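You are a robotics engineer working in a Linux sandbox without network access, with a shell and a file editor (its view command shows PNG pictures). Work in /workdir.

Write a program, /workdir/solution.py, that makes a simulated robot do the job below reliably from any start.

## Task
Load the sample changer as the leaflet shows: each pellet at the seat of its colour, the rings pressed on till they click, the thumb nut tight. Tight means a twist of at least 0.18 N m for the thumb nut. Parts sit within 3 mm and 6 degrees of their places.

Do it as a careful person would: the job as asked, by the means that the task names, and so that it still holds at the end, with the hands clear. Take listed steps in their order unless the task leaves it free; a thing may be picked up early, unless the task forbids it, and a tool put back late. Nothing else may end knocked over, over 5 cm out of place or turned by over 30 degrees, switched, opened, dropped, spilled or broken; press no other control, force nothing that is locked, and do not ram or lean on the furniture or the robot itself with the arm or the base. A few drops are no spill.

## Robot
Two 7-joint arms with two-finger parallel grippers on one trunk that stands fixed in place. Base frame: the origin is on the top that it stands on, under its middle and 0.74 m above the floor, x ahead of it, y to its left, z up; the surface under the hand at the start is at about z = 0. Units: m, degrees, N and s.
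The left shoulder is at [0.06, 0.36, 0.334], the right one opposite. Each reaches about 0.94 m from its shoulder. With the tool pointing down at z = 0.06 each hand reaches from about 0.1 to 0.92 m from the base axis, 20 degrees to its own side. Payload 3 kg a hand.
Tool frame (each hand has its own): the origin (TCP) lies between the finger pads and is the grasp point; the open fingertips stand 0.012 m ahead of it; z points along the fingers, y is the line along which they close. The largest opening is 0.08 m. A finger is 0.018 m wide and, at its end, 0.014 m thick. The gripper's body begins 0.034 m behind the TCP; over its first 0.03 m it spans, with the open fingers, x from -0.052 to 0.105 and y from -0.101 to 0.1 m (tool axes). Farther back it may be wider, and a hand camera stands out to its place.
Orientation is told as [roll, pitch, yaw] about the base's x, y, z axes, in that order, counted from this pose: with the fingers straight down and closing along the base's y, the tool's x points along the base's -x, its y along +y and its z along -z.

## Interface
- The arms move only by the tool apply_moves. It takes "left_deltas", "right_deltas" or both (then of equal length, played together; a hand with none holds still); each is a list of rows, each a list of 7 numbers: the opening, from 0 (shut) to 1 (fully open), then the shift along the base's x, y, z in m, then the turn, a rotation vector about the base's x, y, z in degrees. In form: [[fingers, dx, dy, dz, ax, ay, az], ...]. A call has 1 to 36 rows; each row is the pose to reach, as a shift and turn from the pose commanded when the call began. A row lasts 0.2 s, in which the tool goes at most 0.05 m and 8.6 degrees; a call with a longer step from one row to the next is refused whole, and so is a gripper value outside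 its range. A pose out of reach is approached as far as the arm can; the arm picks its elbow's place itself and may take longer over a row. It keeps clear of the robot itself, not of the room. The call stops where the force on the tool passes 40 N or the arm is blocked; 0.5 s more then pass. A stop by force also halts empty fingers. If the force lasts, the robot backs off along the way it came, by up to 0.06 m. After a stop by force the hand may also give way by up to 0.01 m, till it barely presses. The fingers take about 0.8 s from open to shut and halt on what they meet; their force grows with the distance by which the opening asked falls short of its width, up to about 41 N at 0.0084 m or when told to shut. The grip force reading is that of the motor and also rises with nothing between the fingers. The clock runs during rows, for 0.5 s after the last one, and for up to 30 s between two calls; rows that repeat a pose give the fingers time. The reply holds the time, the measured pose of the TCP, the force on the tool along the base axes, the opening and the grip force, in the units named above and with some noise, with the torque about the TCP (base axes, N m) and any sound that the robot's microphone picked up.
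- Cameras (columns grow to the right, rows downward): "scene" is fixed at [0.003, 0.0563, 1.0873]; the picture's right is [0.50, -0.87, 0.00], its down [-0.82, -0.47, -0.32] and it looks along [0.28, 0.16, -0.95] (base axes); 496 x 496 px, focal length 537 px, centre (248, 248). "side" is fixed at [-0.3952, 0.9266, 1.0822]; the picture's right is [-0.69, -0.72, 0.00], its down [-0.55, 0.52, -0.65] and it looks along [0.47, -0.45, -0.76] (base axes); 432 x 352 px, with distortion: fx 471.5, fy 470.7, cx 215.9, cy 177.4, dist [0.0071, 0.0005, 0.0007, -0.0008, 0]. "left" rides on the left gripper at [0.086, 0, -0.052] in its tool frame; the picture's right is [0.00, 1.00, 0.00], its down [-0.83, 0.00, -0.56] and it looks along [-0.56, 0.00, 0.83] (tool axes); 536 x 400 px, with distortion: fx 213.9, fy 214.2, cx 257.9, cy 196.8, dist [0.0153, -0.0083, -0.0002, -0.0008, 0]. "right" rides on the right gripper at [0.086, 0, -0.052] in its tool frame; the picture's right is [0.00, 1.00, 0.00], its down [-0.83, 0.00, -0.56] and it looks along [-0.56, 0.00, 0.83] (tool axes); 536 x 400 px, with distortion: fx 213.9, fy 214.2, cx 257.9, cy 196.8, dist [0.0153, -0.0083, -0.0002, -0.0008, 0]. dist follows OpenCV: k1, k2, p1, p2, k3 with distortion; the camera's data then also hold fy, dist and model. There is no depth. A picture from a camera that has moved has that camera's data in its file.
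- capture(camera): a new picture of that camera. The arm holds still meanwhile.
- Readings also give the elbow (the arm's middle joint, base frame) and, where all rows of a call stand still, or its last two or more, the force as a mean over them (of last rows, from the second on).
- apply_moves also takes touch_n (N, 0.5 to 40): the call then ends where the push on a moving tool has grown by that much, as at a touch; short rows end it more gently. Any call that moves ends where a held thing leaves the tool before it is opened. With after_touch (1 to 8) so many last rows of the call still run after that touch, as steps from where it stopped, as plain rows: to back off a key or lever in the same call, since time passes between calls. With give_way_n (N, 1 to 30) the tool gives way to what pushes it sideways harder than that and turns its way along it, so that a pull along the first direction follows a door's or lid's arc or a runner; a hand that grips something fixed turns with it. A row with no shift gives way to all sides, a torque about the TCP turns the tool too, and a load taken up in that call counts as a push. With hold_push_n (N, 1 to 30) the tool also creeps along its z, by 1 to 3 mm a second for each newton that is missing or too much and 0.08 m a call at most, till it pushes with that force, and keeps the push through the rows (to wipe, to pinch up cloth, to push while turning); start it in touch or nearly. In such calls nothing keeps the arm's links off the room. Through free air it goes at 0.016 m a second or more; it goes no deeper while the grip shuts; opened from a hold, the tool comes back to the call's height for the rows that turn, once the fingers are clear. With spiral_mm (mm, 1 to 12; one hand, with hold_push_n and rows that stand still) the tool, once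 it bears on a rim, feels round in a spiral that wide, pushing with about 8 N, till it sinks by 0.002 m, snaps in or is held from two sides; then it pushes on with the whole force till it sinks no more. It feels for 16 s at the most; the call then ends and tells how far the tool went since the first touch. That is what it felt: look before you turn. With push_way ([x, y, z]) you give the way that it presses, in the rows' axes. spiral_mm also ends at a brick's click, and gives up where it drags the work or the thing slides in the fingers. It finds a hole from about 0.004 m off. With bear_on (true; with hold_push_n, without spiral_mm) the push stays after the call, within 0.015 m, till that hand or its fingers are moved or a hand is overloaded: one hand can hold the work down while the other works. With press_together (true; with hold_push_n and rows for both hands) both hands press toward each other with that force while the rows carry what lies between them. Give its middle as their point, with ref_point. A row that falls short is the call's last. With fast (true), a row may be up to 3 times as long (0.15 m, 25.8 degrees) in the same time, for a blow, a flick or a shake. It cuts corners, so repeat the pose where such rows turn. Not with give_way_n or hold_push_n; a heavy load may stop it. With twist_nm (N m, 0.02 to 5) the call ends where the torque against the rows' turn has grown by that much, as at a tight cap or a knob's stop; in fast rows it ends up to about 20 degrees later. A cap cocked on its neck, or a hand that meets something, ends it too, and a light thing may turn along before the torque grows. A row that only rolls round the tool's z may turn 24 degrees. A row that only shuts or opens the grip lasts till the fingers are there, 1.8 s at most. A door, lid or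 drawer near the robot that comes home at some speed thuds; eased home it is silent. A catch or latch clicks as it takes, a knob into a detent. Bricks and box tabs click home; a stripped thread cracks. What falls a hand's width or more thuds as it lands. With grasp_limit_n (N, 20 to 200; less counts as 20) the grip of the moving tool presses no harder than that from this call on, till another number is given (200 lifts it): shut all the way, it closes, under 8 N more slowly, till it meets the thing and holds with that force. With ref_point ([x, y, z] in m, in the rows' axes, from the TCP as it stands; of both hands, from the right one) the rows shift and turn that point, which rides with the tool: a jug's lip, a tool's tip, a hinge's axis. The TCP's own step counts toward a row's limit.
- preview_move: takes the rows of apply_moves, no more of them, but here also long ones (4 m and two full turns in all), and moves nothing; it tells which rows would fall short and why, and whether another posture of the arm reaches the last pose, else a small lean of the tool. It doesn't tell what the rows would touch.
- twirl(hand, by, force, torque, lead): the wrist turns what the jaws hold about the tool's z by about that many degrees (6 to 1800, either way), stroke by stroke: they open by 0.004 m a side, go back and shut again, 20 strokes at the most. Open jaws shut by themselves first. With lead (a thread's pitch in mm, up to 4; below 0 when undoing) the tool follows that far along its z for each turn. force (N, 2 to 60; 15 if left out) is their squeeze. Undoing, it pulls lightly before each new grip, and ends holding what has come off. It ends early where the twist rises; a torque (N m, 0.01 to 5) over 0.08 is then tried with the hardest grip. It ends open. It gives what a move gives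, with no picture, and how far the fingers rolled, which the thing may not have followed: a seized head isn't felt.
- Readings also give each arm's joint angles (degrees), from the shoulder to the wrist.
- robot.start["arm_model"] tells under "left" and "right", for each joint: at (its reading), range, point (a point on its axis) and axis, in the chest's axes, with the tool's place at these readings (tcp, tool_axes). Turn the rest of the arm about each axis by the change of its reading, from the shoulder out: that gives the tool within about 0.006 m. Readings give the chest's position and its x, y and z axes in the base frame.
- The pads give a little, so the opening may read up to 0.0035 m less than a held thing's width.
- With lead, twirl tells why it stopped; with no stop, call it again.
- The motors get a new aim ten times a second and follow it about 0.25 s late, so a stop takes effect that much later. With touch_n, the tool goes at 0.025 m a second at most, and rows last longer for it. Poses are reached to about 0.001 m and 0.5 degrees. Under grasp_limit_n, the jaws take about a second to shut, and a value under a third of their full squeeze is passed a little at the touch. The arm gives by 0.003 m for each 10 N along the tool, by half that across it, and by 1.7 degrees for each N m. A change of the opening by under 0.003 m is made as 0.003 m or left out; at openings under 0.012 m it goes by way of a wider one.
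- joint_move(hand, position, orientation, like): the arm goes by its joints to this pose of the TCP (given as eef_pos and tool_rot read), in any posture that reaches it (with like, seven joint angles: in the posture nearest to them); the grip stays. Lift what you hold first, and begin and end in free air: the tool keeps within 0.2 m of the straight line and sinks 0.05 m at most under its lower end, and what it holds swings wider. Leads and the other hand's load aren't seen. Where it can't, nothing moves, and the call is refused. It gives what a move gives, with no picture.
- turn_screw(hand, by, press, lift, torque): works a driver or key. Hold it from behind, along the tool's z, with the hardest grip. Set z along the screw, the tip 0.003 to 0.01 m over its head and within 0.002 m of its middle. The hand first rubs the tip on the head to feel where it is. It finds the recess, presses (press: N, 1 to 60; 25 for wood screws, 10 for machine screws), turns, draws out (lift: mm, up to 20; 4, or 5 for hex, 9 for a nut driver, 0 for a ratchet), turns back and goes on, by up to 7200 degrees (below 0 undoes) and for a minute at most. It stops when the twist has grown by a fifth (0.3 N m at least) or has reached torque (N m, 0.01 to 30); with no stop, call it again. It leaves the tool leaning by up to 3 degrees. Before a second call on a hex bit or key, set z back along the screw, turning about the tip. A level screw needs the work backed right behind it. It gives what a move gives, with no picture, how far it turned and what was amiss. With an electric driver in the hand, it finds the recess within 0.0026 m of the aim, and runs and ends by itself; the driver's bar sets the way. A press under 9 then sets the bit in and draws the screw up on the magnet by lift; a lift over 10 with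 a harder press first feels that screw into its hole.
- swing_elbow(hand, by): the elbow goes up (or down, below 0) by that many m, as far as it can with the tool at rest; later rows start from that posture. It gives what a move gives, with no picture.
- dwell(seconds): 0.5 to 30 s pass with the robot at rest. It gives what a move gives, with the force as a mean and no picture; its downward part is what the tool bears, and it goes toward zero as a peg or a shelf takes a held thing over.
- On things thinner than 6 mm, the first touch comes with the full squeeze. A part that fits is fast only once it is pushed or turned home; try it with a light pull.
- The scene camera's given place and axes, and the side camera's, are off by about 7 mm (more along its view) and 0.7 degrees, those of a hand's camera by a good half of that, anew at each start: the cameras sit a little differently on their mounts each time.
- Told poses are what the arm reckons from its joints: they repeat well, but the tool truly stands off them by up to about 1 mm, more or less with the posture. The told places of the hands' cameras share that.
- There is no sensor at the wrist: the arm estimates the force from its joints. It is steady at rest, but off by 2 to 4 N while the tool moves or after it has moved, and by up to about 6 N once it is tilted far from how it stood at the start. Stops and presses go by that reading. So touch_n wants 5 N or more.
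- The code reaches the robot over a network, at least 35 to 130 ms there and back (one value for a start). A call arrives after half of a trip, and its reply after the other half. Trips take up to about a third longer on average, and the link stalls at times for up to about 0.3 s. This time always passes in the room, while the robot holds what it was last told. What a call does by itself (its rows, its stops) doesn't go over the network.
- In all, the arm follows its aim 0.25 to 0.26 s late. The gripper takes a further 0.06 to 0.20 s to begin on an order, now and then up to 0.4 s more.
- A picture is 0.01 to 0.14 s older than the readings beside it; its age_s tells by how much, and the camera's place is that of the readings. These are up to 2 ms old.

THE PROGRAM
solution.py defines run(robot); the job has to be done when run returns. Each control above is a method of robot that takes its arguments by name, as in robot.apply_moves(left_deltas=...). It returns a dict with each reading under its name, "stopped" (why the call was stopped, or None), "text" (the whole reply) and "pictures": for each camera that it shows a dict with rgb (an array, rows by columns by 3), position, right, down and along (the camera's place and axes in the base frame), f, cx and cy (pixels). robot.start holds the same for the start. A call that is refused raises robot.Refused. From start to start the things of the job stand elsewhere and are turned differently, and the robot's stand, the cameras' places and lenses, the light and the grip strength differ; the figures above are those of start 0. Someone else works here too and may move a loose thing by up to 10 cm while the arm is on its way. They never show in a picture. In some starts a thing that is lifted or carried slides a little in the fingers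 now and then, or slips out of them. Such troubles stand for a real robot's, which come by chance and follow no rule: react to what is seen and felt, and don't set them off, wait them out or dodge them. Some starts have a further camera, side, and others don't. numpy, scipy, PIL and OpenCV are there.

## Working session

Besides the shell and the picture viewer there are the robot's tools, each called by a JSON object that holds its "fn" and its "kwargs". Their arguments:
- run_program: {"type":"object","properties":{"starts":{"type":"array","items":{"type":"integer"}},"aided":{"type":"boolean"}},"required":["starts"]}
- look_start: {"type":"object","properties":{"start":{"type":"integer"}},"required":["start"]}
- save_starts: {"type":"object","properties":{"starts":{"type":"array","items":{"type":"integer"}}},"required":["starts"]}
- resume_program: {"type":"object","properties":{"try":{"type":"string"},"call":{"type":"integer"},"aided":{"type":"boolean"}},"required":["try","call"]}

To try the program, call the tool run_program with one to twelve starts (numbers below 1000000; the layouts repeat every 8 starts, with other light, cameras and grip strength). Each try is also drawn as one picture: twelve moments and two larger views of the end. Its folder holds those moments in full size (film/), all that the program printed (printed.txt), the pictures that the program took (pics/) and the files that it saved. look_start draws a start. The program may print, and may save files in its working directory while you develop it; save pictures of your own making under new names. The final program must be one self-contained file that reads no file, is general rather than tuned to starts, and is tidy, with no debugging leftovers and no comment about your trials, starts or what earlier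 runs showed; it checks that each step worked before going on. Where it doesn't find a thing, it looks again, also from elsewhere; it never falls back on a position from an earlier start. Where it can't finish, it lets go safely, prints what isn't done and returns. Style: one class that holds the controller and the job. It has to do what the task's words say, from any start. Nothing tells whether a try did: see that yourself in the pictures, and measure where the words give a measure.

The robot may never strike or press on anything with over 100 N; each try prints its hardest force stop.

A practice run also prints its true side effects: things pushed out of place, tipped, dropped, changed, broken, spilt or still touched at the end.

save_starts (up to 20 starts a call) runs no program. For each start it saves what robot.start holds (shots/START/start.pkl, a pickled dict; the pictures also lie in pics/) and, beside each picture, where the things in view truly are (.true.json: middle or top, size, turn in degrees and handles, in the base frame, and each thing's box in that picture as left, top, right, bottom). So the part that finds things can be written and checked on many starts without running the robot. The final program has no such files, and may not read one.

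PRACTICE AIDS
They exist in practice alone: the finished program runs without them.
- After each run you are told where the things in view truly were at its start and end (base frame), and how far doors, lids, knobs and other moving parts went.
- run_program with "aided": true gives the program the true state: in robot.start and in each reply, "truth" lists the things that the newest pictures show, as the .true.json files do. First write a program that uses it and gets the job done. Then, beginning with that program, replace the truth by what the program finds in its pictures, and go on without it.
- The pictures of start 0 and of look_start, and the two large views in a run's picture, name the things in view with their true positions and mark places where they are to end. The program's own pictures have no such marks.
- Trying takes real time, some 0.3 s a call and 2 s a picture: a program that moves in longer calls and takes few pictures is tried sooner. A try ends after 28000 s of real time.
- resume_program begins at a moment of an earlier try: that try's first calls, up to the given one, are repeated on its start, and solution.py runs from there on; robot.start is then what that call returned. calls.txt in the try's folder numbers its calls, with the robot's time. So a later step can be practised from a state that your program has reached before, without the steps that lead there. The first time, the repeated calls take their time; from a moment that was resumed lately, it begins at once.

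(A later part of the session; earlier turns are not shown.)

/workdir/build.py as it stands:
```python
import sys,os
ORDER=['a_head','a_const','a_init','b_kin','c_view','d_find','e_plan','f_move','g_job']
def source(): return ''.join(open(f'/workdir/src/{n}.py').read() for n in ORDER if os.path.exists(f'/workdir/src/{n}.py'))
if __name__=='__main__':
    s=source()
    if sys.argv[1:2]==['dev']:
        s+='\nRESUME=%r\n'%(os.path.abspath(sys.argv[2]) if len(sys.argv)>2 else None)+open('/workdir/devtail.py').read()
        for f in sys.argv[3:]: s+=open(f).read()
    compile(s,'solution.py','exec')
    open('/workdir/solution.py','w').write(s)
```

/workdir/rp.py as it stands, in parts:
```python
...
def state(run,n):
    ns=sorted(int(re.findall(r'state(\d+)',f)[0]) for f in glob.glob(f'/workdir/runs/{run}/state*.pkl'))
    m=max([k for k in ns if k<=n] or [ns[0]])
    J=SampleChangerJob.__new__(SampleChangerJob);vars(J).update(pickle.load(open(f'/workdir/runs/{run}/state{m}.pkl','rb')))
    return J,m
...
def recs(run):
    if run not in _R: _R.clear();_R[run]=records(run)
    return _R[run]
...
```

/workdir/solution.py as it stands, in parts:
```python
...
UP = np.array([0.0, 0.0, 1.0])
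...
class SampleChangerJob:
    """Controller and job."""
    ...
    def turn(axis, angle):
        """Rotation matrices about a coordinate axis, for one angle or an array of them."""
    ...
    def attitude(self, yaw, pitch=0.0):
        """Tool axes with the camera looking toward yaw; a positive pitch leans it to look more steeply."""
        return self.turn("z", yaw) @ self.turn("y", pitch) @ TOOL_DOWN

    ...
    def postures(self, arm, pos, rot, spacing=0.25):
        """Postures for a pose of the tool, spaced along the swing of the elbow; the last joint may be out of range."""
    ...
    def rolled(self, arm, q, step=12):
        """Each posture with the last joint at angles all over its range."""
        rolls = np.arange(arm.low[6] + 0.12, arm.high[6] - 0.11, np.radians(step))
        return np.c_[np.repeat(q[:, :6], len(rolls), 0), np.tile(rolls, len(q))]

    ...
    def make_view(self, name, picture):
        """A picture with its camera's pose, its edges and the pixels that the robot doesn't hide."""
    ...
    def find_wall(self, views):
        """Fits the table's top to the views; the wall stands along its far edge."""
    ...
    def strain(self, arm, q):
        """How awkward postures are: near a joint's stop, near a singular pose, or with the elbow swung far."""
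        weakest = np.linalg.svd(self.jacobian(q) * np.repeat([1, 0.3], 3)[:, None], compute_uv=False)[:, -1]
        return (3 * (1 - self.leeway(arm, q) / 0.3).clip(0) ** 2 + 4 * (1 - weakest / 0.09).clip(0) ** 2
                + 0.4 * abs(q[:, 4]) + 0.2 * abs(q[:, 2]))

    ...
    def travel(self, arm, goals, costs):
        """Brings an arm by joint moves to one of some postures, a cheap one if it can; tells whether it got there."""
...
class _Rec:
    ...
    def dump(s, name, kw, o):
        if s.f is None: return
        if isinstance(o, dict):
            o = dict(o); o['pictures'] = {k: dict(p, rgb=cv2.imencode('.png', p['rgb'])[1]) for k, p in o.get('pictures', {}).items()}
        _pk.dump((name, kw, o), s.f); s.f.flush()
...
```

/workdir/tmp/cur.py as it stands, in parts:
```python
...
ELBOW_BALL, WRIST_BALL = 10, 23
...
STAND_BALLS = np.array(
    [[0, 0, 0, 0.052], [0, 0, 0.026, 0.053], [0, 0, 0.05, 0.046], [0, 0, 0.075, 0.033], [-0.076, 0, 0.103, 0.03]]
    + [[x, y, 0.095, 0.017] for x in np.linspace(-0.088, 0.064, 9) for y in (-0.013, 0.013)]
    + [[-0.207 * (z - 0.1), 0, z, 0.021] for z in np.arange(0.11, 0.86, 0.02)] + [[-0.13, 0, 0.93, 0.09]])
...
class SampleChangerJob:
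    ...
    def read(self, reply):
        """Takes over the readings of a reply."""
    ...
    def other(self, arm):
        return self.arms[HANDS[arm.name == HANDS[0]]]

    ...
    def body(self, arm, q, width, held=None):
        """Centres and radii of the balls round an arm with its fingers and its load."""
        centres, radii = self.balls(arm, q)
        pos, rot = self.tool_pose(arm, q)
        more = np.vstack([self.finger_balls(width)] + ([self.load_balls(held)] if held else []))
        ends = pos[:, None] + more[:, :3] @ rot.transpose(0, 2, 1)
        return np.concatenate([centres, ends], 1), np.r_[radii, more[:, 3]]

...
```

{"fn": "run_program", "kwargs": {"starts": [6,7,8,9,10,11]}}

```text
start 6: the program ran to its end; ended at 1626 s after 1182 calls; force stops 0; side effects: none; picture: runs/015_start6/film.png
truly, at the start (base frame, m): sample changer middle [0.296, 0.249, 0.046], turned -131.0 degrees; sample cup middle [0.464, 0.345, 0.01], turned -169.0 degrees; blue pellet middle [0.533, 0.243, 0.012], turned -135.0 degrees; sample cup middle [0.388, 0.384, 0.01], turned -155.0 degrees; red pellet middle [0.647, 0.37, 0.012], turned -135.0 degrees; sample cup middle [0.315, 0.51, 0.01], turned -135.0 degrees; green pellet middle [0.487, 0.208, 0.012], turned -135.0 degrees; sample cup middle [0.409, 0.556, 0.01], turned -150.0 degrees; yellow pellet middle [0.613, 0.324, 0.012], turned -135.0 degrees; sample cup middle [0.503, 0.668, 0.01], turned -112.0 degrees; purple pellet middle [0.567, 0.289, 0.012], turned -135.0 degrees; white spacer middle [0.214, 0.13, 0.017], turned -130.0 degrees; dust cover middle [0.238, -0.098, 0.009], turned -111.0 degrees; snap ring middle [0.182, 0.334, 0.008], turned 119.0 degrees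; snap ring middle [0.113, 0.196, 0.008], turned 161.0 degrees; snap ring middle [0.123, 0.099, 0.008], turned 165.0 degrees
truly, at the end (base frame, m): sample changer middle [0.296, 0.249, 0.046], turned -131.0 degrees; sample cup middle [0.309, 0.19, 0.04], turned -141.0 degrees; blue pellet middle [0.25, 0.289, 0.052], turned 2.0 degrees; sample cup middle [0.356, 0.245, 0.04], turned 165.0 degrees; red pellet middle [0.244, 0.217, 0.052], turned -96.0 degrees; sample cup middle [0.243, 0.217, 0.04], turned 162.0 degrees; green pellet middle [0.309, 0.19, 0.052], turned -122.0 degrees; sample cup middle [0.249, 0.289, 0.04], turned -95.0 degrees; yellow pellet middle [0.356, 0.244, 0.052], turned -31.0 degrees; sample cup middle [0.32, 0.305, 0.04], turned 2.0 degrees; purple pellet middle [0.32, 0.305, 0.052], turned -2.0 degrees; white spacer middle [0.214, 0.13, 0.017], turned -130.0 degrees; dust cover middle [0.238, -0.098, 0.009], turned -111.0 degrees; snap ring middle [0.182, 0.334, 0.008], turned 119.0 degrees; snap ring middle [0.249, 0.289, 0.052], turned 140.0 degrees; snap ring middle [0.243, 0.217, 0.052], turned 141.0 degrees
Setback: the cup slipped out of the fingers.
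Setback: the left arm finds no free way.
Setback: the left arm finds no free way.
Setback: the left arm finds no free way.
Setback: the left arm finds no free way.
Setback: the left arm finds no free way.
Setback: the left arm finds no free way.
Setback: the left arm finds no free way.
Setback: the left arm finds no free way.
Setback: the left arm finds no free way.
Setback: the left arm finds no free way.
Setback: the left arm finds no free way.
Setback: the left arm finds no free way.
Setback: the left arm finds no free way.
Setback: the left arm finds no free way.
Setback: the left arm finds no free way.
Setback: the left arm finds no free way.
Setback: the left arm finds no free way.
Setback: the left arm finds no free way.
Setback: the left arm finds no free way.
Setback: the left arm finds no free way.
Setback: the left arm finds no free way.
Giving up: too many setbacks. Not done: 1 x ring, 1 x spacer, 1 x cover, 1 x nut, tightening the nut.
calls 1182 real 1304 cpu 106

start 7: the program ran to its end; ended at 816 s after 553 calls; force stops 0; side effects: none; picture: runs/015_start7/film.png
truly, at the start (base frame, m): sample changer middle [0.348, 0.199, 0.046], turned -141.0 degrees; sample cup middle [0.255, 0.374, 0.01], turned -160.0 degrees; blue pellet middle [0.513, 0.342, 0.012], turned -151.0 degrees; sample cup middle [0.41, 0.447, 0.01], turned -167.0 degrees; red pellet middle [0.658, 0.433, 0.012], turned -151.0 degrees; sample cup middle [0.362, 0.541, 0.01], turned -122.0 degrees; green pellet middle [0.46, 0.321, 0.012], turned -151.0 degrees; sample cup middle [0.531, 0.533, 0.01], turned -110.0 degrees; yellow pellet middle [0.613, 0.398, 0.012], turned -151.0 degrees; sample cup middle [0.598, 0.591, 0.01], turned -100.0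 degrees; purple pellet middle [0.559, 0.377, 0.012], turned -151.0 degrees; white spacer middle [0.218, 0.14, 0.017], turned -150.0 degrees; dust cover middle [0.268, -0.038, 0.009], turned -135.0 degrees; snap ring middle [0.148, 0.251, 0.008], turned 173.0 degrees; snap ring middle [0.16, 0.105, 0.008], turned 113.0 degrees; snap ring middle [0.128, 0.007, 0.008], turned 143.0 degrees
truly, at the end (base frame, m): sample changer middle [0.348, 0.199, 0.046], turned -141.0 degrees; sample cup middle [0.31, 0.247, 0.04], turned -166.0 degrees; blue pellet middle [0.31, 0.247, 0.052], turned 17.0 degrees; sample cup middle [0.381, 0.25, 0.04], turned 135.0 degrees; red pellet middle [0.291, 0.178, 0.052], turned -74.0 degrees; sample cup middle [0.351, 0.139, 0.04], turned 72.0 degrees; green pellet middle [0.352, 0.138, 0.052], turned -150.0 degrees; sample cup middle [0.291, 0.178, 0.04], turned 97.0 degrees; yellow pellet middle [0.406, 0.184, 0.052], turned -169.0 degrees; sample cup middle [0.407, 0.184, 0.04], turned -162.0 degrees; purple pellet middle [0.381, 0.25, 0.052], turned -148.0 degrees; white spacer middle [0.218, 0.14, 0.017], turned -150.0 degrees; dust cover middle [0.268, -0.038, 0.009], turned -135.0 degrees; snap ring middle [0.148, 0.251, 0.008], turned 173.0 degrees; snap ring middle [0.291, 0.178, 0.052], turned 130.0 degrees; snap ring middle [0.128, 0.007, 0.008], turned 143.0 degrees
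Setback: the ring isn't where it was seen.
Setback: the right arm finds no free way.
Setback: the fingers didn't get round the ring.
Setback: the fingers didn't get round the ring.
Setback: the fingers didn't get round the ring.
Setback: the fingers didn't get round the ring.
Setback: the fingers didn't get round the ring.
Setback: the fingers didn't get round the ring.
Setback: the fingers didn't get round the ring.
Setback: the fingers didn't get round the ring.
Setback: the fingers didn't get round the ring.
Setback: the fingers didn't get round the ring.
Setback: the fingers didn't get round the ring.
Setback: the fingers didn't get round the ring.
Setback: the fingers didn't get round the ring.
Setback: the fingers didn't get round the ring.
Setback: the fingers didn't get round the ring.
Setback: the fingers didn't get round the ring.
Setback: the fingers didn't get round the ring.
Setback: the fingers didn't get round the ring.
Setback: the fingers didn't get round the ring.
Setback: the fingers didn't get round the ring.
Setback: the fingers didn't get round the ring.
Giving up: too many setbacks. Not done: 3 x ring, 1 x spacer, 1 x cover, 1 x nut, tightening the nut.
calls 553 real 706 cpu 94

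start 8: the program ran to its end; ended at 984 s after 753 calls; force stops 0; side effects: none; picture: runs/015_start8/film.png
truly, at the start (base frame, m): sample changer middle [0.237, 0.25, 0.046], turned -103.0 degrees; sample cup middle [0.214, 0.411, 0.01], turned -94.0 degrees; blue pellet middle [0.404, 0.387, 0.012], turned -91.0 degrees; sample cup middle [0.136, 0.476, 0.01], turned -80.0 degrees; red pellet middle [0.397, 0.558, 0.012], turned -91.0 degrees; sample cup middle [0.295, 0.576, 0.01], turned -92.0 degrees; green pellet middle [0.395, 0.33, 0.012], turned -91.0 degrees; sample cup middle [0.336, 0.642, 0.01], turned -117.0 degrees; yellow pellet middle [0.405, 0.501, 0.012], turned -91.0 degrees; sample cup middle [0.243, 0.707, 0.01], turned -108.0 degrees; purple pellet middle [0.396, 0.444, 0.012], turned -91.0 degrees; white spacer middle [0.416, 0.149, 0.017], turned -103.0 degrees; dust cover middle [0.425, -0.055, 0.009], turned -74.0 degrees; snap ring middle [0.088, 0.202, 0.008], turned 167.0 degrees; snap ring middle [0.26, -0.012, 0.008], turned -179.0 degrees; snap ring middle [0.085, 0.046, 0.008], turned 169.0 degrees
truly, at the end (base frame, m): sample changer middle [0.237, 0.25, 0.046], turned -103.0 degrees; sample cup middle [0.232, 0.311, 0.04], turned -44.0 degrees; blue pellet middle [0.178, 0.263, 0.052], turned -9.0 degrees; sample cup middle [0.178, 0.264, 0.04], turned -161.0 degrees; red pellet middle [0.206, 0.198, 0.052], turned -41.0 degrees; sample cup middle [0.293, 0.273, 0.04], turned -152.0 degrees; green pellet middle [0.276, 0.204, 0.052], turned -84.0 degrees; sample cup middle [0.277, 0.204, 0.04], turned 123.0 degrees; yellow pellet middle [0.293, 0.273, 0.052], turned -10.0 degrees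; sample cup middle [0.206, 0.198, 0.04], turned -67.0 degrees; purple pellet middle [0.233, 0.311, 0.052], turned -143.0 degrees; white spacer middle [0.416, 0.149, 0.017], turned -103.0 degrees; dust cover middle [0.425, -0.055, 0.009], turned -74.0 degrees; snap ring middle [0.206, 0.198, 0.052], turned 122.0 degrees; snap ring middle [0.293, 0.273, 0.052], turned -159.0 degrees; snap ring middle [0.171, 0.045, 0.008], turned -131.0 degrees
Setback: the pellet didn't get down to its place.
Setback: the ring didn't get down to its place.
Setback: the right arm finds no free way.
Setback: the ring didn't get down to its place.
Setback: the ring didn't get down to its place.
Setback: the ring didn't get down to its place.
Setback: the ring didn't get down to its place.
Setback: the ring didn't get down to its place.
Setback: the ring didn't get down to its place.
Setback: the ring didn't get down to its place.
Setback: the ring didn't get down to its place.
Setback: the ring didn't get down to its place.
Setback: the ring didn't get down to its place.
Setback: the ring didn't get down to its place.
Setback: the ring didn't get down to its place.
Setback: the ring didn't get down to its place.
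Setback: the right arm finds no free way.
Giving up: too many setbacks. Not done: 1 x ring, 1 x spacer, 1 x cover, 1 x nut, tightening the nut.
calls 753 real 966 cpu 62

start 9: the program ran to its end; ended at 1115 s after 612 calls; force stops 0; side effects: none; picture: runs/015_start9/film.png
truly, at the start (base frame, m): sample changer middle [0.3, -0.263, 0.046], turned -59.0 degrees; sample cup middle [0.135, -0.211, 0.01], turned -50.0 degrees; blue pellet middle [0.262, 0.008, 0.012], turned -43.0 degrees; sample cup middle [0.136, -0.039, 0.01], turned -31.0 degrees; red pellet middle [0.131, 0.118, 0.012], turned -43.0 degrees; sample cup middle [0.076, -0.122, 0.01], turned -68.0 degrees; green pellet middle [0.298, -0.037, 0.012], turned -43.0 degrees; sample cup middle [0.024, -0.193, 0.01], turned -48.0 degrees; yellow pellet middle [0.178, 0.085, 0.012], turned -43.0 degrees; sample cup middle [-0.055, -0.071, 0.01], turned -56.0 degrees; purple pellet middle [0.214, 0.04, 0.012], turned -43.0 degrees; white spacer middle [0.457, -0.324, 0.017], turned -50.0 degrees; dust cover middle [0.601, -0.368, 0.009], turned -36.0 degrees; snap ring middle [0.332, -0.446, 0.008], turned -132.0 degrees; snap ring middle [0.433, -0.453, 0.008], turned -155.0 degrees; snap ring middle [0.467, -0.554, 0.008], turned -157.0 degrees
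truly, at the end (base frame, m): sample changer middle [0.3, -0.263, 0.046], turned -59.0 degrees; sample cup middle [0.254, -0.223, 0.04], turned -39.0 degrees; blue pellet middle [0.248, -0.295, 0.052], turned -125.0 degrees; sample cup middle [0.248, -0.295, 0.04], turned -28.0 degrees; red pellet middle [0.314, -0.322, 0.052], turned 161.0 degrees; sample cup middle [0.324, -0.208, 0.04], turned -10.0 degrees; green pellet middle [0.361, -0.27, 0.052], turned -64.0 degrees; sample cup middle [0.361, -0.269, 0.04], turned 7.0 degrees; yellow pellet middle [0.324, -0.207, 0.052], turned 82.0 degrees; sample cup middle [0.314, -0.323, 0.04], turned 81.0 degrees; purple pellet middle [0.254, -0.223, 0.052], turned -50.0 degrees; white spacer middle [0.3, -0.263, 0.047], turned -58.0 degrees; dust cover middle [0.3, -0.263, 0.073], turned -167.0 degrees; snap ring middle [0.248, -0.295, 0.052], turned -127.0 degrees; snap ring middle [0.361, -0.269, 0.052], turned -139.0 degrees; snap ring middle [0.314, -0.323, 0.052], turned 85.0 degrees
The sample changer is loaded and the thumb nut is tight.
calls 612 real 1125 cpu 65

start 10: the program ran to its end; ended at 1122 s after 662 calls; force stops 0; side effects: none; picture: runs/015_start10/film.png
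truly, at the start (base frame, m): sample changer middle [0.345, 0.223, 0.046], turned -144.0 degrees; sample cup middle [0.279, 0.385, 0.01], turned -133.0 degrees; blue pellet middle [0.555, 0.409, 0.012], turned -142.0 degrees; sample cup middle [0.351, 0.442, 0.01], turned -100.0 degrees; red pellet middle [0.685, 0.52, 0.012], turned -142.0 degrees; sample cup middle [0.458, 0.541, 0.01], turned -124.0 degrees; green pellet middle [0.505, 0.38, 0.012], turned -142.0 degrees; sample cup middle [0.469, 0.46, 0.01], turned -114.0 degrees; yellow pellet middle [0.645, 0.479, 0.012], turned -142.0 degrees; sample cup middle [0.548, 0.665, 0.01], turned -141.0 degrees; purple pellet middle [0.595, 0.45, 0.012], turned -142.0 degrees; white spacer middle [0.283, 0.095, 0.017], turned -148.0 degrees; dust cover middle [0.176, -0.028, 0.009], turned -135.0 degrees; snap ring middle [0.148, 0.212, 0.008], turned 163.0 degrees; snap ring middle [0.228, 0.133, 0.008], turned 149.0 degrees; snap ring middle [0.096, 0.124, 0.008], turned 114.0 degrees
truly, at the end (base frame, m): sample changer middle [0.345, 0.223, 0.046], turned -144.0 degrees; sample cup middle [0.309, 0.272, 0.04], turned -143.0 degrees; blue pellet middle [0.31, 0.272, 0.052], turned -70.0 degrees; sample cup middle [0.287, 0.205, 0.04], turned -148.0 degrees; red pellet middle [0.287, 0.205, 0.052], turned -13.0 degrees; sample cup middle [0.381, 0.272, 0.04], turned -134.0 degrees; green pellet middle [0.345, 0.163, 0.052], turned 161.0 degrees; sample cup middle [0.345, 0.163, 0.04], turned 134.0 degrees; yellow pellet middle [0.402, 0.204, 0.052], turned -160.0 degrees; sample cup middle [0.402, 0.204, 0.04], turned 150.0 degrees; purple pellet middle [0.38, 0.272, 0.052], turned -168.0 degrees;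 white spacer middle [0.345, 0.224, 0.047], turned -148.0 degrees; dust cover middle [0.344, 0.224, 0.073], turned -141.0 degrees; snap ring middle [0.309, 0.272, 0.052], turned 140.0 degrees; snap ring middle [0.345, 0.163, 0.052], turned 116.0 degrees; snap ring middle [0.381, 0.272, 0.052], turned 89.0 degrees
Setback: the cup isn't between the fingers.
Setback: the cup isn't between the fingers.
Setback: the cup isn't between the fingers.
Setback: the cup isn't between the fingers.
Setback: the cup isn't between the fingers.
Setback: the cup isn't between the fingers.
Setback: the cup isn't between the fingers.
Setback: the cup isn't between the fingers.
Setback: the cup isn't between the fingers.
Setback: the cup isn't between the fingers.
Setback: the cup isn't between the fingers.
Setback: the cup isn't between the fingers.
Setback: the cup isn't between the fingers.
The sample changer is loaded and the thumb nut is tight.
calls 662 real 1176 cpu 72

start 11: the program ran to its end; ended at 893 s after 719 calls; force stops 0; side effects: none; picture: runs/015_start11/film.png
truly, at the start (base frame, m): sample changer middle [0.348, 0.215, 0.046], turned -120.0 degrees; sample cup middle [0.28, 0.397, 0.01], turned -170.0 degrees; blue pellet middle [0.537, 0.409, 0.012], turned -142.0 degrees; sample cup middle [0.368, 0.418, 0.01], turned -110.0 degrees; red pellet middle [0.667, 0.52, 0.012], turned -142.0 degrees; sample cup middle [0.427, 0.513, 0.01], turned -105.0 degrees; green pellet middle [0.487, 0.38, 0.012], turned -142.0 degrees; sample cup middle [0.479, 0.578, 0.01], turned -146.0 degrees; yellow pellet middle [0.627, 0.478, 0.012], turned -142.0 degrees; sample cup middle [0.557, 0.664, 0.01], turned -112.0 degrees; purple pellet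 middle [0.577, 0.45, 0.012], turned -142.0 degrees; white spacer middle [0.301, 0.054, 0.017], turned -119.0 degrees; dust cover middle [0.244, -0.068, 0.009], turned -134.0 degrees; snap ring middle [0.202, 0.324, 0.008], turned 155.0 degrees; snap ring middle [0.186, 0.132, 0.008], turned 100.0 degrees; snap ring middle [0.008, 0.15, 0.008], turned 147.0 degrees
truly, at the end (base frame, m): sample changer middle [0.348, 0.215, 0.046], turned -119.0 degrees; sample cup middle [0.303, 0.173, 0.04], turned 155.0 degrees; blue pellet middle [0.295, 0.244, 0.052], turned -11.0 degrees; sample cup middle [0.359, 0.274, 0.04], turned -143.0 degrees; red pellet middle [0.302, 0.173, 0.052], turned -111.0 degrees; sample cup middle [0.409, 0.222, 0.04], turned -143.0 degrees; green pellet middle [0.374, 0.16, 0.052], turned -177.0 degrees; sample cup middle [0.295, 0.245, 0.04], turned -89.0 degrees; yellow pellet middle [0.409, 0.222, 0.052], turned 173.0 degrees; sample cup middle [0.374, 0.16, 0.04], turned -152.0 degrees; purple pellet middle [0.359, 0.274, 0.052], turned -162.0 degrees; white spacer middle [0.301, 0.054, 0.017], turned -119.0 degrees; dust cover middle [0.244, -0.068, 0.009], turned -134.0 degrees; snap ring middle [0.202, 0.324, 0.008], turned 155.0 degrees; snap ring middle [0.303, 0.173, 0.052], turned 90.0 degrees; snap ring middle [0.008, 0.15, 0.008], turned 147.0 degrees
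Setback: the cup isn't between the fingers.
Setback: the cup isn't between the fingers.
Setback: the fingers didn't get round the ring.
Setback: the fingers didn't get round the ring.
Setback: the fingers didn't get round the ring.
Setback: the fingers didn't get round the ring.
Setback: the fingers didn't get round the ring.
Setback: the fingers didn't get round the ring.
Setback: the fingers didn't get round the ring.
Setback: the fingers didn't get round the ring.
Setback: the fingers didn't get round the ring.
Setback: the fingers didn't get round the ring.
Setback: the fingers didn't get round the ring.
Setback: the fingers didn't get round the ring.
Setback: the fingers didn't get round the ring.
Setback: the fingers didn't get round the ring.
Setback: the fingers didn't get round the ring.
Setback: the fingers didn't get round the ring.
Setback: the fingers didn't get round the ring.
Setback: the fingers didn't get round the ring.
Setback: the fingers didn't get round the ring.
Setback: the fingers didn't get round the ring.
Setback: the fingers didn't get round the ring.
Setback: the fingers didn't get round the ring.
Setback: the fingers didn't get round the ring.
Giving up: too many setbacks. Not done: 3 x ring, 1 x spacer, 1 x cover, 1 x nut, tightening the nut.
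calls 719 real 811 cpu 81
```

```bash
cd /workdir; for s in 7 11 8; do L=runs/015_start$s/log.txt; echo == $s; for n in $(grep -n "didn't get" $L | cut -d: -f1 | sed -n '2p;5p;9p'); do sed -n "$((n-7)),$((n-1))p" $L | grep -v "= take_st\|= fit\|state\|= meas" | cut -c1-420; echo; done; done
```

```text
== 7
   #399 t608 r1.2 apply r n1 g0.70 d[0. 0. 0.]  -> [151.1 236.8  70.6] [  0.  -15.1 100.3] F[0.7 1.  0.4] w0.0558  
   #400 t609 r0.8 joint r dq[0 0 0 0 0 0 0]  -> [151.  236.5  70.4] [  0.  -15.   99.9] F[0.4 1.3 0.3] w0.0558  
   #403 t612 r0.9 apply r n1 g0.70 d[ -1.5   6.8 -25.8] {'touch_n': 8} -> [148.5 243.5  44.4] [  0.  -15.   99.9] F[2.5 0.9 1.2] w0.0558  
   #404 t613 r0.6 apply r n10 g0.70 d[ -0.7   6.9 -26.8] {'touch_n': 8} -> [148.6 243.3  44.5] [  0. -15. 100.] F[2.4 0.5 1.2] w0.0558  {'right hand out of reach, approached as far as the arm can': "row 2 (row 2: the arm would meet the robot's body; short by 0.005 m and 0.0 degrees)"}
   #405 t614 r0.4 apply r n1 g0.70 d[ 1.9 -7.  26.3]  -> [150.9 236.1  71.3] [  0.  -15.1  99.9] F[1.1 1.1 0.8] w0.0558  

   #422 t639 r1.0 joint r dq[-1  0  1  0 -1  0  1]  -> [144.4 232.8  76.2] [  1.3 -11.8 100.7] F[0.7 1.5 0. ] w0.0558  
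   #423 t641 r0.9 joint r dq[ 1  0 -1  0  3  1 -2]  -> [150.5 236.8  71. ] [  0.2 -15.  100.1] F[1.8 1.1 0.6] w0.0558  
   #426 t644 r0.9 apply r n1 g0.70 d[ -1.3   6.8 -26.2] {'touch_n': 8} -> [149.1 244.1  44.9] [  0.  -14.9 100.1] F[0.1 1.9 1.8] w0.0558  
   #427 t645 r0.6 apply r n10 g0.70 d[ -1.2   6.7 -27.2] {'touch_n': 8} -> [149.  243.8  42.6] [  0.1 -14.9 100.1] F[0.3 2.2 1.6] w0.0558  {'right hand out of reach, approached as far as the arm can': "row 2 (row 2: the arm would meet the robot's body; short by 0.003 m and 0.0 degrees)"}
   #428 t646 r0.4 apply r n1 g0.70 d[ 1.5 -7.2 28.2]  -> [150.  235.9  70.6] [  0.  -14.9 100.2] F[ 1.   2.6 -0.3] w0.0558  

   #458 t688 r1.3 joint r dq[ 1  0 -1  0  1  0 -1]  -> [154.  208.2  99.9] [-5.1 -2.1 90.7] F[-0.8 -0.4  1.5] w0.0558  
   #459 t689 r1.0 joint r dq[ 1 -1 -2  0  2 -1 -1]  -> [147.2 236.6  70.4] [  0.1 -15.   90.1] F[ 1.4 -0.2  0.7] w0.0558  
   #462 t692 r1.3 apply r n1 g0.70 d[  0.4   6.5 -25.7] {'touch_n': 8} -> [148.1 242.5  44.8] [  0.1 -15.   90.1] F[1.5 0.1 1.4] w0.0558  
   #463 t694 r1.1 apply r n10 g0.70 d[ -0.3   7.6 -27. ] {'touch_n': 8} -> [147.6 245.1  37. ] [  0.1 -15.   90.1] F[ 1.1 -0.2  1.3] w0.0558  {'right hand out of reach, approached as far as the arm can': "row 4 (row 4: the arm would meet the robot's body; short by 0.003 m and 0.0 degrees)"}
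   #464 t695 r0.8 apply r n2 g0.70 d[ 0.1 -9.1 33.9]  -> [148.1 235.6  70.8] [  0.1 -15.1  90.1] F[ 0.1  0.8 -0.2] w0.0558  

== 11
   #439 t662 r0.7 apply r n2 g0.70 d[-10.1   2.3 -28.4] {'touch_n': 8} -> [212.7 321.9  72.1] [   0.8   -0.4 -171.2] F[-1.3  1.8  0.6] w0.0560  {'right hand out of reach, approached as far as the arm can': "row 1 (row 1: the arm would meet the robot's body; short by 0.015 m and 0.0 degrees)"}
   #440 t663 r0.6 apply r n2 g0.70 d[-10.1   2.3 -28.4] {'touch_n': 8} -> [212.7 321.9  72.1] [   0.8   -0.4 -171.2] F[-1.2  1.7  0.6] w0.0560  {'right hand out of reach, approached as far as the arm can': "row 1 (row 1: the arm would meet the robot's body; short by 0.015 m and 0.0 degrees)"}
   #441 t664 r0.9 apply r n2 g0.70 d[-10.1   2.3 -28.4] {'touch_n': 8} -> [212.7 321.9  72.1] [   0.8   -0.4 -171.2] F[-1.3  1.7  0.5] w0.0560  {'right hand out of reach, approached as far as the arm can': "row 1 (row 1: the arm would meet the robot's body; short by 0.015 m and 0.0 degrees)"}
   #442 t665 r0.9 apply r n1 g0.70 d[-10.1   2.3  -1.4]  -> [212.7 321.9  72.1] [   0.8   -0.4 -171.2] F[-1.3  1.7  0.6] w0.0560  {'right hand out of reach, approached as far as the arm can': "row 1 (row 1: the arm would meet the robot's body; short by 0.01 m and 0.0 degrees)"}
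   #443 t666 r0.7 apply r n1 g0.70 d[-10.1   2.3  -1.4]  -> [212.7 321.9  72.1] [   0.8   -0.4 -171.2] F[-1.3  1.7  0.6] w0.0560  {'right hand out of reach, approached as far as the arm can': "row 1 (row 1: the arm would meet the robot's body; short by 0.01 m and 0.0 degrees)"}
   #444 t666 r0.5 apply r n1 g0.70 d[-10.1   2.3  -1.4]  -> [212.7 321.9  72.1] [   0.8   -0.4 -171.2] F[-1.3  1.9  0.6] w0.0560  {'right hand out of reach, approached as far as the arm can': "row 1 (row 1: the arm would meet the robot's body; short by 0.01 m and 0.0 degrees)"}

   #478 t694 r0.8 apply r n2 g0.70 d[-10.2   2.3 -28.4] {'touch_n': 8} -> [212.7 321.9  72.1] [   0.8   -0.4 -171.2] F[-1.3  1.7  0.5] w0.0560  {'right hand out of reach, approached as far as the arm can': "row 1 (row 1: the arm would meet the robot's body; short by 0.015 m and 0.0 degrees)"}
   #479 t695 r0.8 apply r n2 g0.70 d[-10.2   2.3 -28.4] {'touch_n': 8} -> [212.7 321.9  72.1] [   0.8   -0.4 -171.2] F[-1.4  1.8  0.5] w0.0560  {'right hand out of reach, approached as far as the arm can': "row 1 (row 1: the arm would meet the robot's body; short by 0.015 m and 0.0 degrees)"}
   #480 t696 r0.9 apply r n2 g0.70 d[-10.2   2.3 -28.4] {'touch_n': 8} -> [212.7 321.9  72.1] [   0.8   -0.4 -171.2] F[-1.3  1.8  0.6] w0.0560  {'right hand out of reach, approached as far as the arm can': "row 1 (row 1: the arm would meet the robot's body; short by 0.015 m and 0.0 degrees)"}
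   #481 t697 r0.8 apply r n1 g0.70 d[-10.2   2.3  -1.4]  -> [212.7 321.9  72.1] [   0.8   -0.4 -171.2] F[-1.2  1.8  0.4] w0.0560  {'right hand out of reach, approached as far as the arm can': "row 1 (row 1: the arm would meet the robot's body; short by 0.011 m and 0.0 degrees)"}
   #482 t698 r0.6 apply r n1 g0.70 d[-10.2   2.3  -1.4]  -> [212.7 321.9  72.1] [   0.8   -0.4 -171.2] F[-1.3  1.8  0.4] w0.0560  {'right hand out of reach, approached as far as the arm can': "row 1 (row 1: the arm would meet the robot's body; short by 0.011 m and 0.0 degrees)"}
   #483 t698 r0.6 apply r n1 g0.70 d[-10.2   2.3  -1.4]  -> [212.7 321.9  72.1] [   0.8   -0.4 -171.2] F[-1.4  1.7  0.5] w0.0560  {'right hand out of reach, approached as far as the arm can': "row 1 (row 1: the arm would meet the robot's body; short by 0.011 m and 0.0 degrees)"}

   #530 t736 r0.8 apply r n2 g0.70 d[-10.2   2.3 -28.4] {'touch_n': 8} -> [212.7 321.9  72.1] [   0.8   -0.4 -171.2] F[-1.4  1.6  0.3] w0.0560  {'right hand out of reach, approached as far as the arm can': "row 1 (row 1: the arm would meet the robot's body; short by 0.015 m and 0.0 degrees)"}
   #531 t737 r0.5 apply r n2 g0.70 d[-10.2   2.3 -28.4] {'touch_n': 8} -> [212.7 321.9  72.1] [   0.8   -0.4 -171.2] F[-1.3  1.7  0.5] w0.0560  {'right hand out of reach, approached as far as the arm can': "row 1 (row 1: the arm would meet the robot's body; short by 0.015 m and 0.0 degrees)"}
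   #532 t738 r0.5 apply r n2 g0.70 d[-10.2   2.3 -28.4] {'touch_n': 8} -> [212.7 321.9  72.1] [   0.8   -0.4 -171.2] F[-1.4  1.6  0.4] w0.0560  {'right hand out of reach, approached as far as the arm can': "row 1 (row 1: the arm would meet the robot's body; short by 0.015 m and 0.0 degrees)"}
   #533 t739 r0.4 apply r n1 g0.70 d[-10.2   2.3  -1.4]  -> [212.7 321.9  72.1] [   0.8   -0.4 -171.2] F[-1.4  1.6  0.3] w0.0560  {'right hand out of reach, approached as far as the arm can': "row 1 (row 1: the arm would meet the robot's body; short by 0.011 m and 0.0 degrees)"}
   #534 t740 r0.4 apply r n1 g0.70 d[-10.2   2.3  -1.4]  -> [212.7 321.9  72.1] [   0.8   -0.4 -171.2] F[-1.2  1.7  0.4] w0.0560  {'right hand out of reach, approached as far as the arm can': "row 1 (row 1: the arm would meet the robot's body; short by 0.011 m and 0.0 degrees)"}
   #535 t740 r0.4 apply r n1 g0.70 d[-10.2   2.3  -1.4]  -> [212.7 321.9  72.1] [   0.8   -0.4 -171.2] F[-1.4  1.8  0.3] w0.0560  {'right hand out of reach, approached as far as the arm can': "row 1 (row 1: the arm would meet the robot's body; short by 0.011 m and 0.0 degrees)"}

== 8
   #474 t684 r3.1 apply r n9 g0.00 d[-21.1  -1.2 -26.9]  -> [180.  264.7 107.2] [ -0.8  -0.5 113.9] F[-0.1 -1.3  0.5] w0.0418  {'right hand out of reach, approached as far as the arm can': "row 9 (row 9: the arm would meet the robot's body; short by 0.003 m and 1.0 degrees)"}
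   #477 t686 r1.2 apply r n1 g0.00 d[ -2.6  -0.9 -25.6] {'touch_n': 8} -> [180.3 264.6 107.2] [ -0.8  -0.5 113.9] F[ 0.  -1.3  0.6] w0.0418  {'right hand out of reach, approached as far as the arm can': "row 1 (row 1: the arm would meet the robot's body; short by 0.026 m and 1.0 degrees)"}
   #478 t687 r0.9 apply r n1 g0.00 d[ -2.7  -0.9 -25.5] {'touch_n': 8} -> [180.2 264.6 107.2] [ -0.8  -0.5 113.9] F[ 0.  -1.3  0.5] w0.0418  {'right hand out of reach, approached as far as the arm can': "row 1 (row 1: the arm would meet the robot's body; short by 0.026 m and 1.0 degrees)"}
   #479 t688 r1.1 apply r n1 g0.00 d[ -2.6  -0.9 -25.5] {'touch_n': 8} -> [180.2 264.6 107.2] [ -0.8  -0.5 113.9] F[ 0.1 -1.3  0.6] w0.0418  {'right hand out of reach, approached as far as the arm can': "row 1 (row 1: the arm would meet the robot's body; short by 0.026 m and 1.0 degrees)"}
   #480 t689 r0.9 apply r n1 g0.00 d[0.  0.  0.1]  -> [180.2 264.6 107.2] [ -0.8  -0.5 113.9] F[ 0.  -1.3  0.6] w0.0418  

   #535 t740 r1.1 apply r n6 g0.00 d[-2.3  4.2 -1.8]  -> [180.2 259.6 106.5] [  0.2   0.  114.6] F[1.6 0.  0.3] w0.0418  {'right hand out of reach, approached as far as the arm can': "row 4 (row 4: the arm would meet the robot's body; short by 0.003 m and 1.0 degrees)"}
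   #538 t742 r1.1 apply r n1 g0.00 d[ -2.4   4.2 -24.9] {'touch_n': 8} -> [180.2 259.6 106.5] [  0.2   0.  114.6] F[1.7 0.  0.3] w0.0418  {'right hand out of reach, approached as far as the arm can': "row 1 (row 1: the arm would meet the robot's body; short by 0.025 m and 0.0 degrees)"}
   #539 t743 r0.7 apply r n1 g0.00 d[ -2.4   4.2 -25. ] {'touch_n': 8} -> [180.2 259.6 106.5] [  0.2   0.  114.6] F[ 1.6 -0.1  0.3] w0.0418  {'right hand out of reach, approached as far as the arm can': "row 1 (row 1: the arm would meet the robot's body; short by 0.025 m and 0.0 degrees)"}
   #540 t744 r0.8 apply r n1 g0.00 d[ -2.4   4.2 -25. ] {'touch_n': 8} -> [180.2 259.6 106.5] [  0.2   0.  114.6] F[1.6 0.  0.3] w0.0418  {'right hand out of reach, approached as far as the arm can': "row 1 (row 1: the arm would meet the robot's body; short by 0.025 m and 0.0 degrees)"}
   #541 t745 r0.7 apply r n1 g0.00 d[ 0.   0.  -0.1]  -> [180.2 259.6 106.4] [  0.2   0.  114.6] F[ 1.6 -0.1  0.3] w0.0418  

   #586 t792 r1.3 apply r n6 g0.00 d[-1.8  5.8 -1.1]  -> [179.7 258.2 106.1] [  0.1   0.1 114.7] F[ 1.3 -1.4  0.1] w0.0418  {'right hand out of reach, approached as far as the arm can': "row 3 (row 3: the arm would meet the robot's body; short by 0.003 m and 1.0 degrees)"}
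   #589 t794 r1.1 apply r n1 g0.00 d[ -1.9   5.7 -24.3] {'touch_n': 8} -> [179.7 258.2 106.1] [  0.1   0.1 114.7] F[ 1.3 -1.4  0.1] w0.0418  {'right hand out of reach, approached as far as the arm can': "row 1 (row 1: the arm would meet the robot's body; short by 0.025 m and 0.0 degrees)"}
   #590 t795 r0.8 apply r n1 g0.00 d[ -1.8   5.7 -24.3] {'touch_n': 8} -> [179.7 258.2 106.1] [  0.1   0.1 114.7] F[ 1.3 -1.4  0.1] w0.0418  {'right hand out of reach, approached as far as the arm can': "row 1 (row 1: the arm would meet the robot's body; short by 0.025 m and 0.0 degrees)"}
   #591 t796 r0.7 apply r n1 g0.00 d[ -1.8   5.7 -24.3] {'touch_n': 8} -> [179.7 258.2 106.1] [  0.1   0.1 114.7] F[ 1.3 -1.5  0.2] w0.0418  {'right hand out of reach, approached as far as the arm can': "row 1 (row 1: the arm would meet the robot's body; short by 0.025 m and 0.0 degrees)"}
   #592 t796 r0.7 apply r n1 g0.00 d[0.1 0.  0. ]  -> [179.7 258.2 106.1] [  0.1   0.1 114.7] F[ 1.2 -1.4  0.1] w0.0418  
```

```bash
cd /workdir; cat > t4.py <<'EOF'
from rp import *
import sys
for run in sys.argv[1:]:
    R=recs(run);J,m=state(run,0);seen=[]
    for n,(name,kw,o) in enumerate(R):
        if not isinstance(o,dict): continue
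        J.read(o)
        ks=[k for k in o if 'out of reach' in k]
        if not ks: continue
        a=J.arms[ks[0].split()[0]];q=a.q[None]
        if any(abs(a.q-s).max()<.1 for s in seen): continue
        seen.append(a.q)
        c,r=J.body(a,q,a.width);o2=J.other(a)
        def g(B,lo=ELBOW_BALL):
            d=cdist(c[0,lo:],B[:,:3])-B[:,3]-r[lo:,None];i,j=np.unravel_index(d.argmin(),d.shape);return '%.0f(%d,%d)'%(d.min()*1e3,i+lo,j)
        oc,orr=J.body(o2,o2.q[None],o2.width)
        own=np.linalg.norm(c[0,WRIST_BALL:,None]-c[0,None,:11],axis=2)-r[WRIST_BALL:,None]-r[:11]
        print(run[4:],n,a.name[0],np.round(a.pos*1e3),np.round(o[a.name+'_tool_rot']),'oq',np.round(np.degrees(o2.q[:2])),'stand',g(STAND_BALLS),'ofoot',g(o2.foot),'foot',g(a.foot[a.foot[:,2]<.15]),'other',g(np.c_[oc[0],orr]),'own %.0f'%(own.min()*1e3),o[ks[0]].split(':')[1][:28])
EOF
python t4.py 015_start6 015_start7 015_start8 015_start11 015_start9 015_start10 | cut -c1-190
```

```text
start6 453 r [ 72. 151.  73.] [   6.  -17. -139.] oq [ 82. -44.] stand 84(50,22) ofoot 32(31,5) foot 216(10,4) other 32(27,2) own 274  the arm would meet the robo
start6 480 l [202. 324.  84.] [   3.  -14. -169.] oq [ 34. -36.] stand 254(42,22) ofoot 539(42,12) foot 44(32,4) other 355(25,32) own 22  the arm would meet the robo
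start6 488 l [197. 402.  77.] [ -16.  -13. -169.] oq [ 34. -36.] stand 290(36,22) ofoot 561(25,7) foot 34(32,4) other 333(13,23) own 36  the arm would meet the robo
start6 509 l [197. 393.  75.] [ -13.  -14. -170.] oq [ 34. -36.] stand 286(36,22) ofoot 558(25,7) foot 34(32,4) other 361(13,23) own 36  the arm would meet the robo
start6 554 l [197. 404.  81.] [ -16.  -13. -169.] oq [ 34. -36.] stand 291(36,22) ofoot 570(25,7) foot 35(32,4) other 322(13,23) own 35  the arm would meet the robo
start6 619 l [197. 395.  75.] [ -13.  -14. -170.] oq [ 34. -36.] stand 286(36,22) ofoot 563(25,7) foot 34(32,4) other 350(13,23) own 36  the arm would meet the robo
start7 340 r [169. 244.  74.] [  0.   0. 117.] oq [ 34. -27.] stand 106(21,35) ofoot 35(33,5) foot 272(10,4) other 37(33,0) own 350  the arm would meet the robo
start7 397 r [149. 244.  44.] [  0. -15. 100.] oq [ 34. -27.] stand 70(22,31) ofoot 43(32,4) foot 271(10,4) other 52(33,0) own 334  the arm would meet the robo
start7 404 r [149. 243.  44.] [  0. -15. 100.] oq [ 34. -27.] stand 72(23,28) ofoot 42(32,4) foot 269(10,4) other 52(33,0) own 321  the arm would meet the robo
start7 411 r [152. 247.  36.] [  0. -15. 140.] oq [ 34. -27.] stand 112(22,31) ofoot 40(32,4) foot 265(10,4) other 52(33,0) own 345  the arm would meet the robo
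start7 419 r [149. 244.  44.] [  0. -15. 100.] oq [ 34. -27.] stand 78(23,22) ofoot 43(32,4) foot 264(10,4) other 53(33,0) own 306  the arm would meet the robo
start7 427 r [149. 244.  43.] [  0. -15. 100.] oq [ 34. -27.] stand 72(20,35) ofoot 43(32,4) foot 271(10,4) other 52(33,0) own 336  the arm would meet the robo
start7 436 r [152. 248.  38.] [  0. -15. 140.] oq [ 82. -44.] stand 112(13,43) ofoot 39(32,4) foot 269(10,4) other 50(33,0) own 345  the arm would meet the robo
start7 444 r [150. 245.  43.] [  0. -15. 110.] oq [ 82. -44.] stand 56(13,43) ofoot 41(32,4) foot 270(10,4) other 52(33,0) own 340  the arm would meet the robo
start7 451 r [146. 236.  70.] [  0. -14.  81.] oq [ 82. -44.] stand 22(19,38) ofoot 34(41,5) foot 273(10,4) other 37(41,0) own 331  the arm would meet the robo
start7 463 r [148. 245.  37.] [  0. -15.  90.] oq [ 82. -44.] stand 77(23,22) ofoot 38(41,4) foot 251(10,4) other 50(30,0) own 299  the arm would meet the robo
start7 471 r [149. 244.  44.] [ -0. -15. 100.] oq [ 82. -44.] stand 88(23,22) ofoot 42(32,4) foot 202(10,4) other 52(33,0) own 283  the arm would meet the robo
start7 478 r [153. 247.  37.] [ -0. -15. 140.] oq [ 82. -44.] stand 111(23,22) ofoot 41(32,4) foot 187(10,4) other 52(33,0) own 303  the arm would meet the robo
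start7 485 r [152. 247.  38.] [ -0. -15. 140.] oq [ 82. -44.] stand 110(23,22) ofoot 39(32,4) foot 220(10,4) other 51(33,0) own 307  the arm would meet the robo
start7 500 r [152. 247.  36.] [ -0. -15. 140.] oq [ 82. -44.] stand 107(23,22) ofoot 40(32,4) foot 245(10,4) other 52(33,0) own 316  the arm would meet the robo
start7 508 r [152. 248.  36.] [ -0. -15. 140.] oq [ 82. -44.] stand 110(23,28) ofoot 40(32,4) foot 259(10,4) other 52(33,0) own 333  the arm would meet the robo
start8 359 r [178. 264. 108.] [  0.   0. 114.] oq [ 53. -74.] stand 106(13,44) ofoot 32(33,6) foot 274(10,4) other 32(33,1) own 359  the arm would meet the robo
start8 474 r [180. 265. 107.] [ -1.  -0. 114.] oq [ 45. -26.] stand 143(22,33) ofoot 32(33,6) foot 261(10,4) other 33(33,1) own 347  the arm would meet the robo
start8 726 r [176. 235. 108.] [ -19.   31. -144.] oq [ 45. -26.] stand 117(27,31) ofoot 23(42,5) foot 262(10,4) other 25(42,0) own 265  the arm would meet the robo
start11 424 r [212. 321.  70.] [   0.   -0. -166.] oq [ 32. -60.] stand 99(13,41) ofoot 9(23,8) foot 258(10,4) other 10(23,6) own 383  the arm would meet the robo
start11 436 r [213. 322.  72.] [   1.   -0. -171.] oq [ 32. -60.] stand 150(13,40) ofoot 27(23,9) foot 253(10,4) other 26(23,6) own 380  the arm would meet the robo
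start9 124 l [  55. -188.   71.] [  -1.    4. -128.] oq [ 82. -76.] stand 30(23,31) ofoot 31(31,6) foot 267(10,4) other 33(31,0) own 280  the arm would meet the robo
start9 129 l [  15. -170.   67.] [  -3.    5. -131.] oq [ 82. -76.] stand 7(23,31) ofoot 34(36,4) foot 261(10,4) other 39(36,0) own 263  the arm would meet the robo
```

```bash
cd /workdir; cat > probe_guard.py <<'EOF'

def run(robot):
    import pickle,time
    J=SampleChangerJob(robot)
    pictures = robot.start["pictures"]
    views = [J.make_view(name, picture) for name, picture in pictures.items()]
    J.find_wall(views)
    L,R=J.arms['left'],J.arms['right']
    def to(arm,pos,yaw):
        q=J.postures(arm,np.array(pos),J.attitude(np.radians(yaw)));q=J.rolled(arm,q)
        c=J.strain(arm,q)+abs(q[:,6]-(arm.low[6]+arm.high[6])/2)
        print('travel',J.travel(arm,q,c),arm.pos,np.degrees(arm.q))
    to(L,[0.2,0.8,0.45],0)
    to(R,[0.25,0.1,0.33],0)
    rng=np.random.default_rng(1);out=[]
    t=time.time()
    foot=np.array([0.06,0.36,0])
    for i in range(420):
        phi=np.radians(rng.uniform(-100,-10));z=rng.uniform(0.015,0.13)
        lean=np.radians(rng.choice([0,0,0,-15,15,-30,30,-45]))
        spin=rng.uniform(-160,160)
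        rot=J.turn('z',np.radians(spin))@R.rot@J.turn('y',lean)
        d=np.array([np.cos(phi),np.sin(phi),0])
        a=foot+d*0.29+z*UP;b=foot+d*0.06+z*UP
        rv=Rotation.from_matrix(rot@R.rot.T).as_rotvec(degrees=True)
        rows=[[0.7,*(a+0.1*UP-R.pos),*rv],[0.7,*(a-R.pos),*rv],[0.7,*(b-R.pos),*rv]]
        try: o=robot.preview_move(right_deltas=np.array(rows).tolist())
        except robot.Refused as e: o={'text':'REF '+str(e)}
        if i<4: print({k:v for k,v in o.items() if k!='pictures'})
        out.append((a,b,rot,o['text']))
        if time.time()-t>900: break
    pickle.dump((out,L.q,R.q),open('/workdir/tmp/guard.pkl','wb'))
    print(len(out),time.time()-t)
EOF
python - <<'EOF'
import build
open('solution.py','w').write(build.source()+open('probe_guard.py').read())
EOF
```

```text
(no output)
```

{"fn": "run_program", "kwargs": {"starts": [2]}}

```text
start 2: the program ran to its end; ended at 47 s after 422 calls; force stops 0; side effects: none; picture: runs/016_start2/film.png
truly, at the start (base frame, m): sample changer middle [0.345, 0.223, 0.046], turned -144.0 degrees; sample cup middle [0.279, 0.385, 0.01], turned -133.0 degrees; blue pellet middle [0.555, 0.409, 0.012], turned -142.0 degrees; sample cup middle [0.351, 0.442, 0.01], turned -100.0 degrees; red pellet middle [0.685, 0.52, 0.012], turned -142.0 degrees; sample cup middle [0.458, 0.541, 0.01], turned -124.0 degrees; green pellet middle [0.505, 0.38, 0.012], turned -142.0 degrees; sample cup middle [0.469, 0.46, 0.01], turned -114.0 degrees; yellow pellet middle [0.645, 0.479, 0.012], turned -142.0 degrees; sample cup middle [0.548, 0.665, 0.01], turned -141.0 degrees; purple pellet middle [0.595, 0.45, 0.012], turned -142.0 degrees; white spacer middle [0.283, 0.095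, 0.017], turned -148.0 degrees; dust cover middle [0.176, -0.028, 0.009], turned -135.0 degrees; snap ring middle [0.148, 0.212, 0.008], turned 163.0 degrees; snap ring middle [0.228, 0.133, 0.008], turned 149.0 degrees; snap ring middle [0.096, 0.124, 0.008], turned 114.0 degrees
truly, at the end (base frame, m): sample changer middle [0.345, 0.223, 0.046], turned -144.0 degrees; sample cup middle [0.279, 0.385, 0.01], turned -133.0 degrees; blue pellet middle [0.555, 0.409, 0.012], turned -142.0 degrees; sample cup middle [0.351, 0.442, 0.01], turned -100.0 degrees; red pellet middle [0.685, 0.52, 0.012], turned -142.0 degrees; sample cup middle [0.458, 0.541, 0.01], turned -124.0 degrees; green pellet middle [0.505, 0.38, 0.012], turned -142.0 degrees; sample cup middle [0.469, 0.46, 0.01], turned -114.0 degrees; yellow pellet middle [0.645, 0.479, 0.012], turned -142.0 degrees; sample cup middle [0.548, 0.665, 0.01], turned -141.0 degrees; purple pellet middle [0.595, 0.45, 0.012], turned -142.0 degrees; white spacer middle [0.283, 0.095, 0.017], turned -148.0 degrees; dust cover middle [0.176, -0.028, 0.009], turned -135.0 degrees; snap ring middle [0.148, 0.212, 0.008], turned 163.0 degrees; snap ring middle [0.228, 0.133, 0.008], turned 149.0 degrees; snap ring middle [0.096, 0.124, 0.008], turned 114.0 degrees
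travel True [0.201  0.7998 0.4503] [-57.8 -18.5 -12.5 120.5  -4.   77.5 -46. ]
travel True [0.2499 0.0997 0.3303] [ 64.4  -8.4   3.1 128.5   0.5  59.8 -46.5]
{'stopped': None, 'text': 'right hand would fall short: row 3 (row 3: the arm would meet the other arm; short by 0.131 m and 0.0 degrees; no clear posture reaches the last pose from here)', 'right hand would fall short': 'row 3 (row 3: the arm would meet the other arm; short by 0.131 m and 0.0 degrees; no clear posture reaches the last pose from here)'}
{'stopped': None, 'text': "right hand would fall short: row 3 (row 3: the arm would meet the robot's body; short by 0.142 m and 0.0 degrees; no clear posture reaches the last pose from here)", 'right hand would fall short': "row 3 (row 3: the arm would meet the robot's body; short by 0.142 m and 0.0 degrees; no clear posture reaches the last pose from here)"}
{'stopped': None, 'text': "right hand would fall short: row 3 (row 3: the arm would meet the robot's body; short by 0.147 m and 0.0 degrees; no clear posture reaches the last pose from here)", 'right hand would fall short': "row 3 (row 3: the arm would meet the robot's body; short by 0.147 m and 0.0 degrees; no clear posture reaches the last pose from here)"}
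{'stopped': None, 'text': "right hand would fall short: row 3 (row 3: the arm would meet the robot's body; short by 0.147 m and 0.0 degrees; no clear posture reaches the last pose from here)", 'right hand would fall short': "row 3 (row 3: the arm would meet the robot's body; short by 0.147 m and 0.0 degrees; no clear posture reaches the last pose from here)"}
420 189.09179973602295
```

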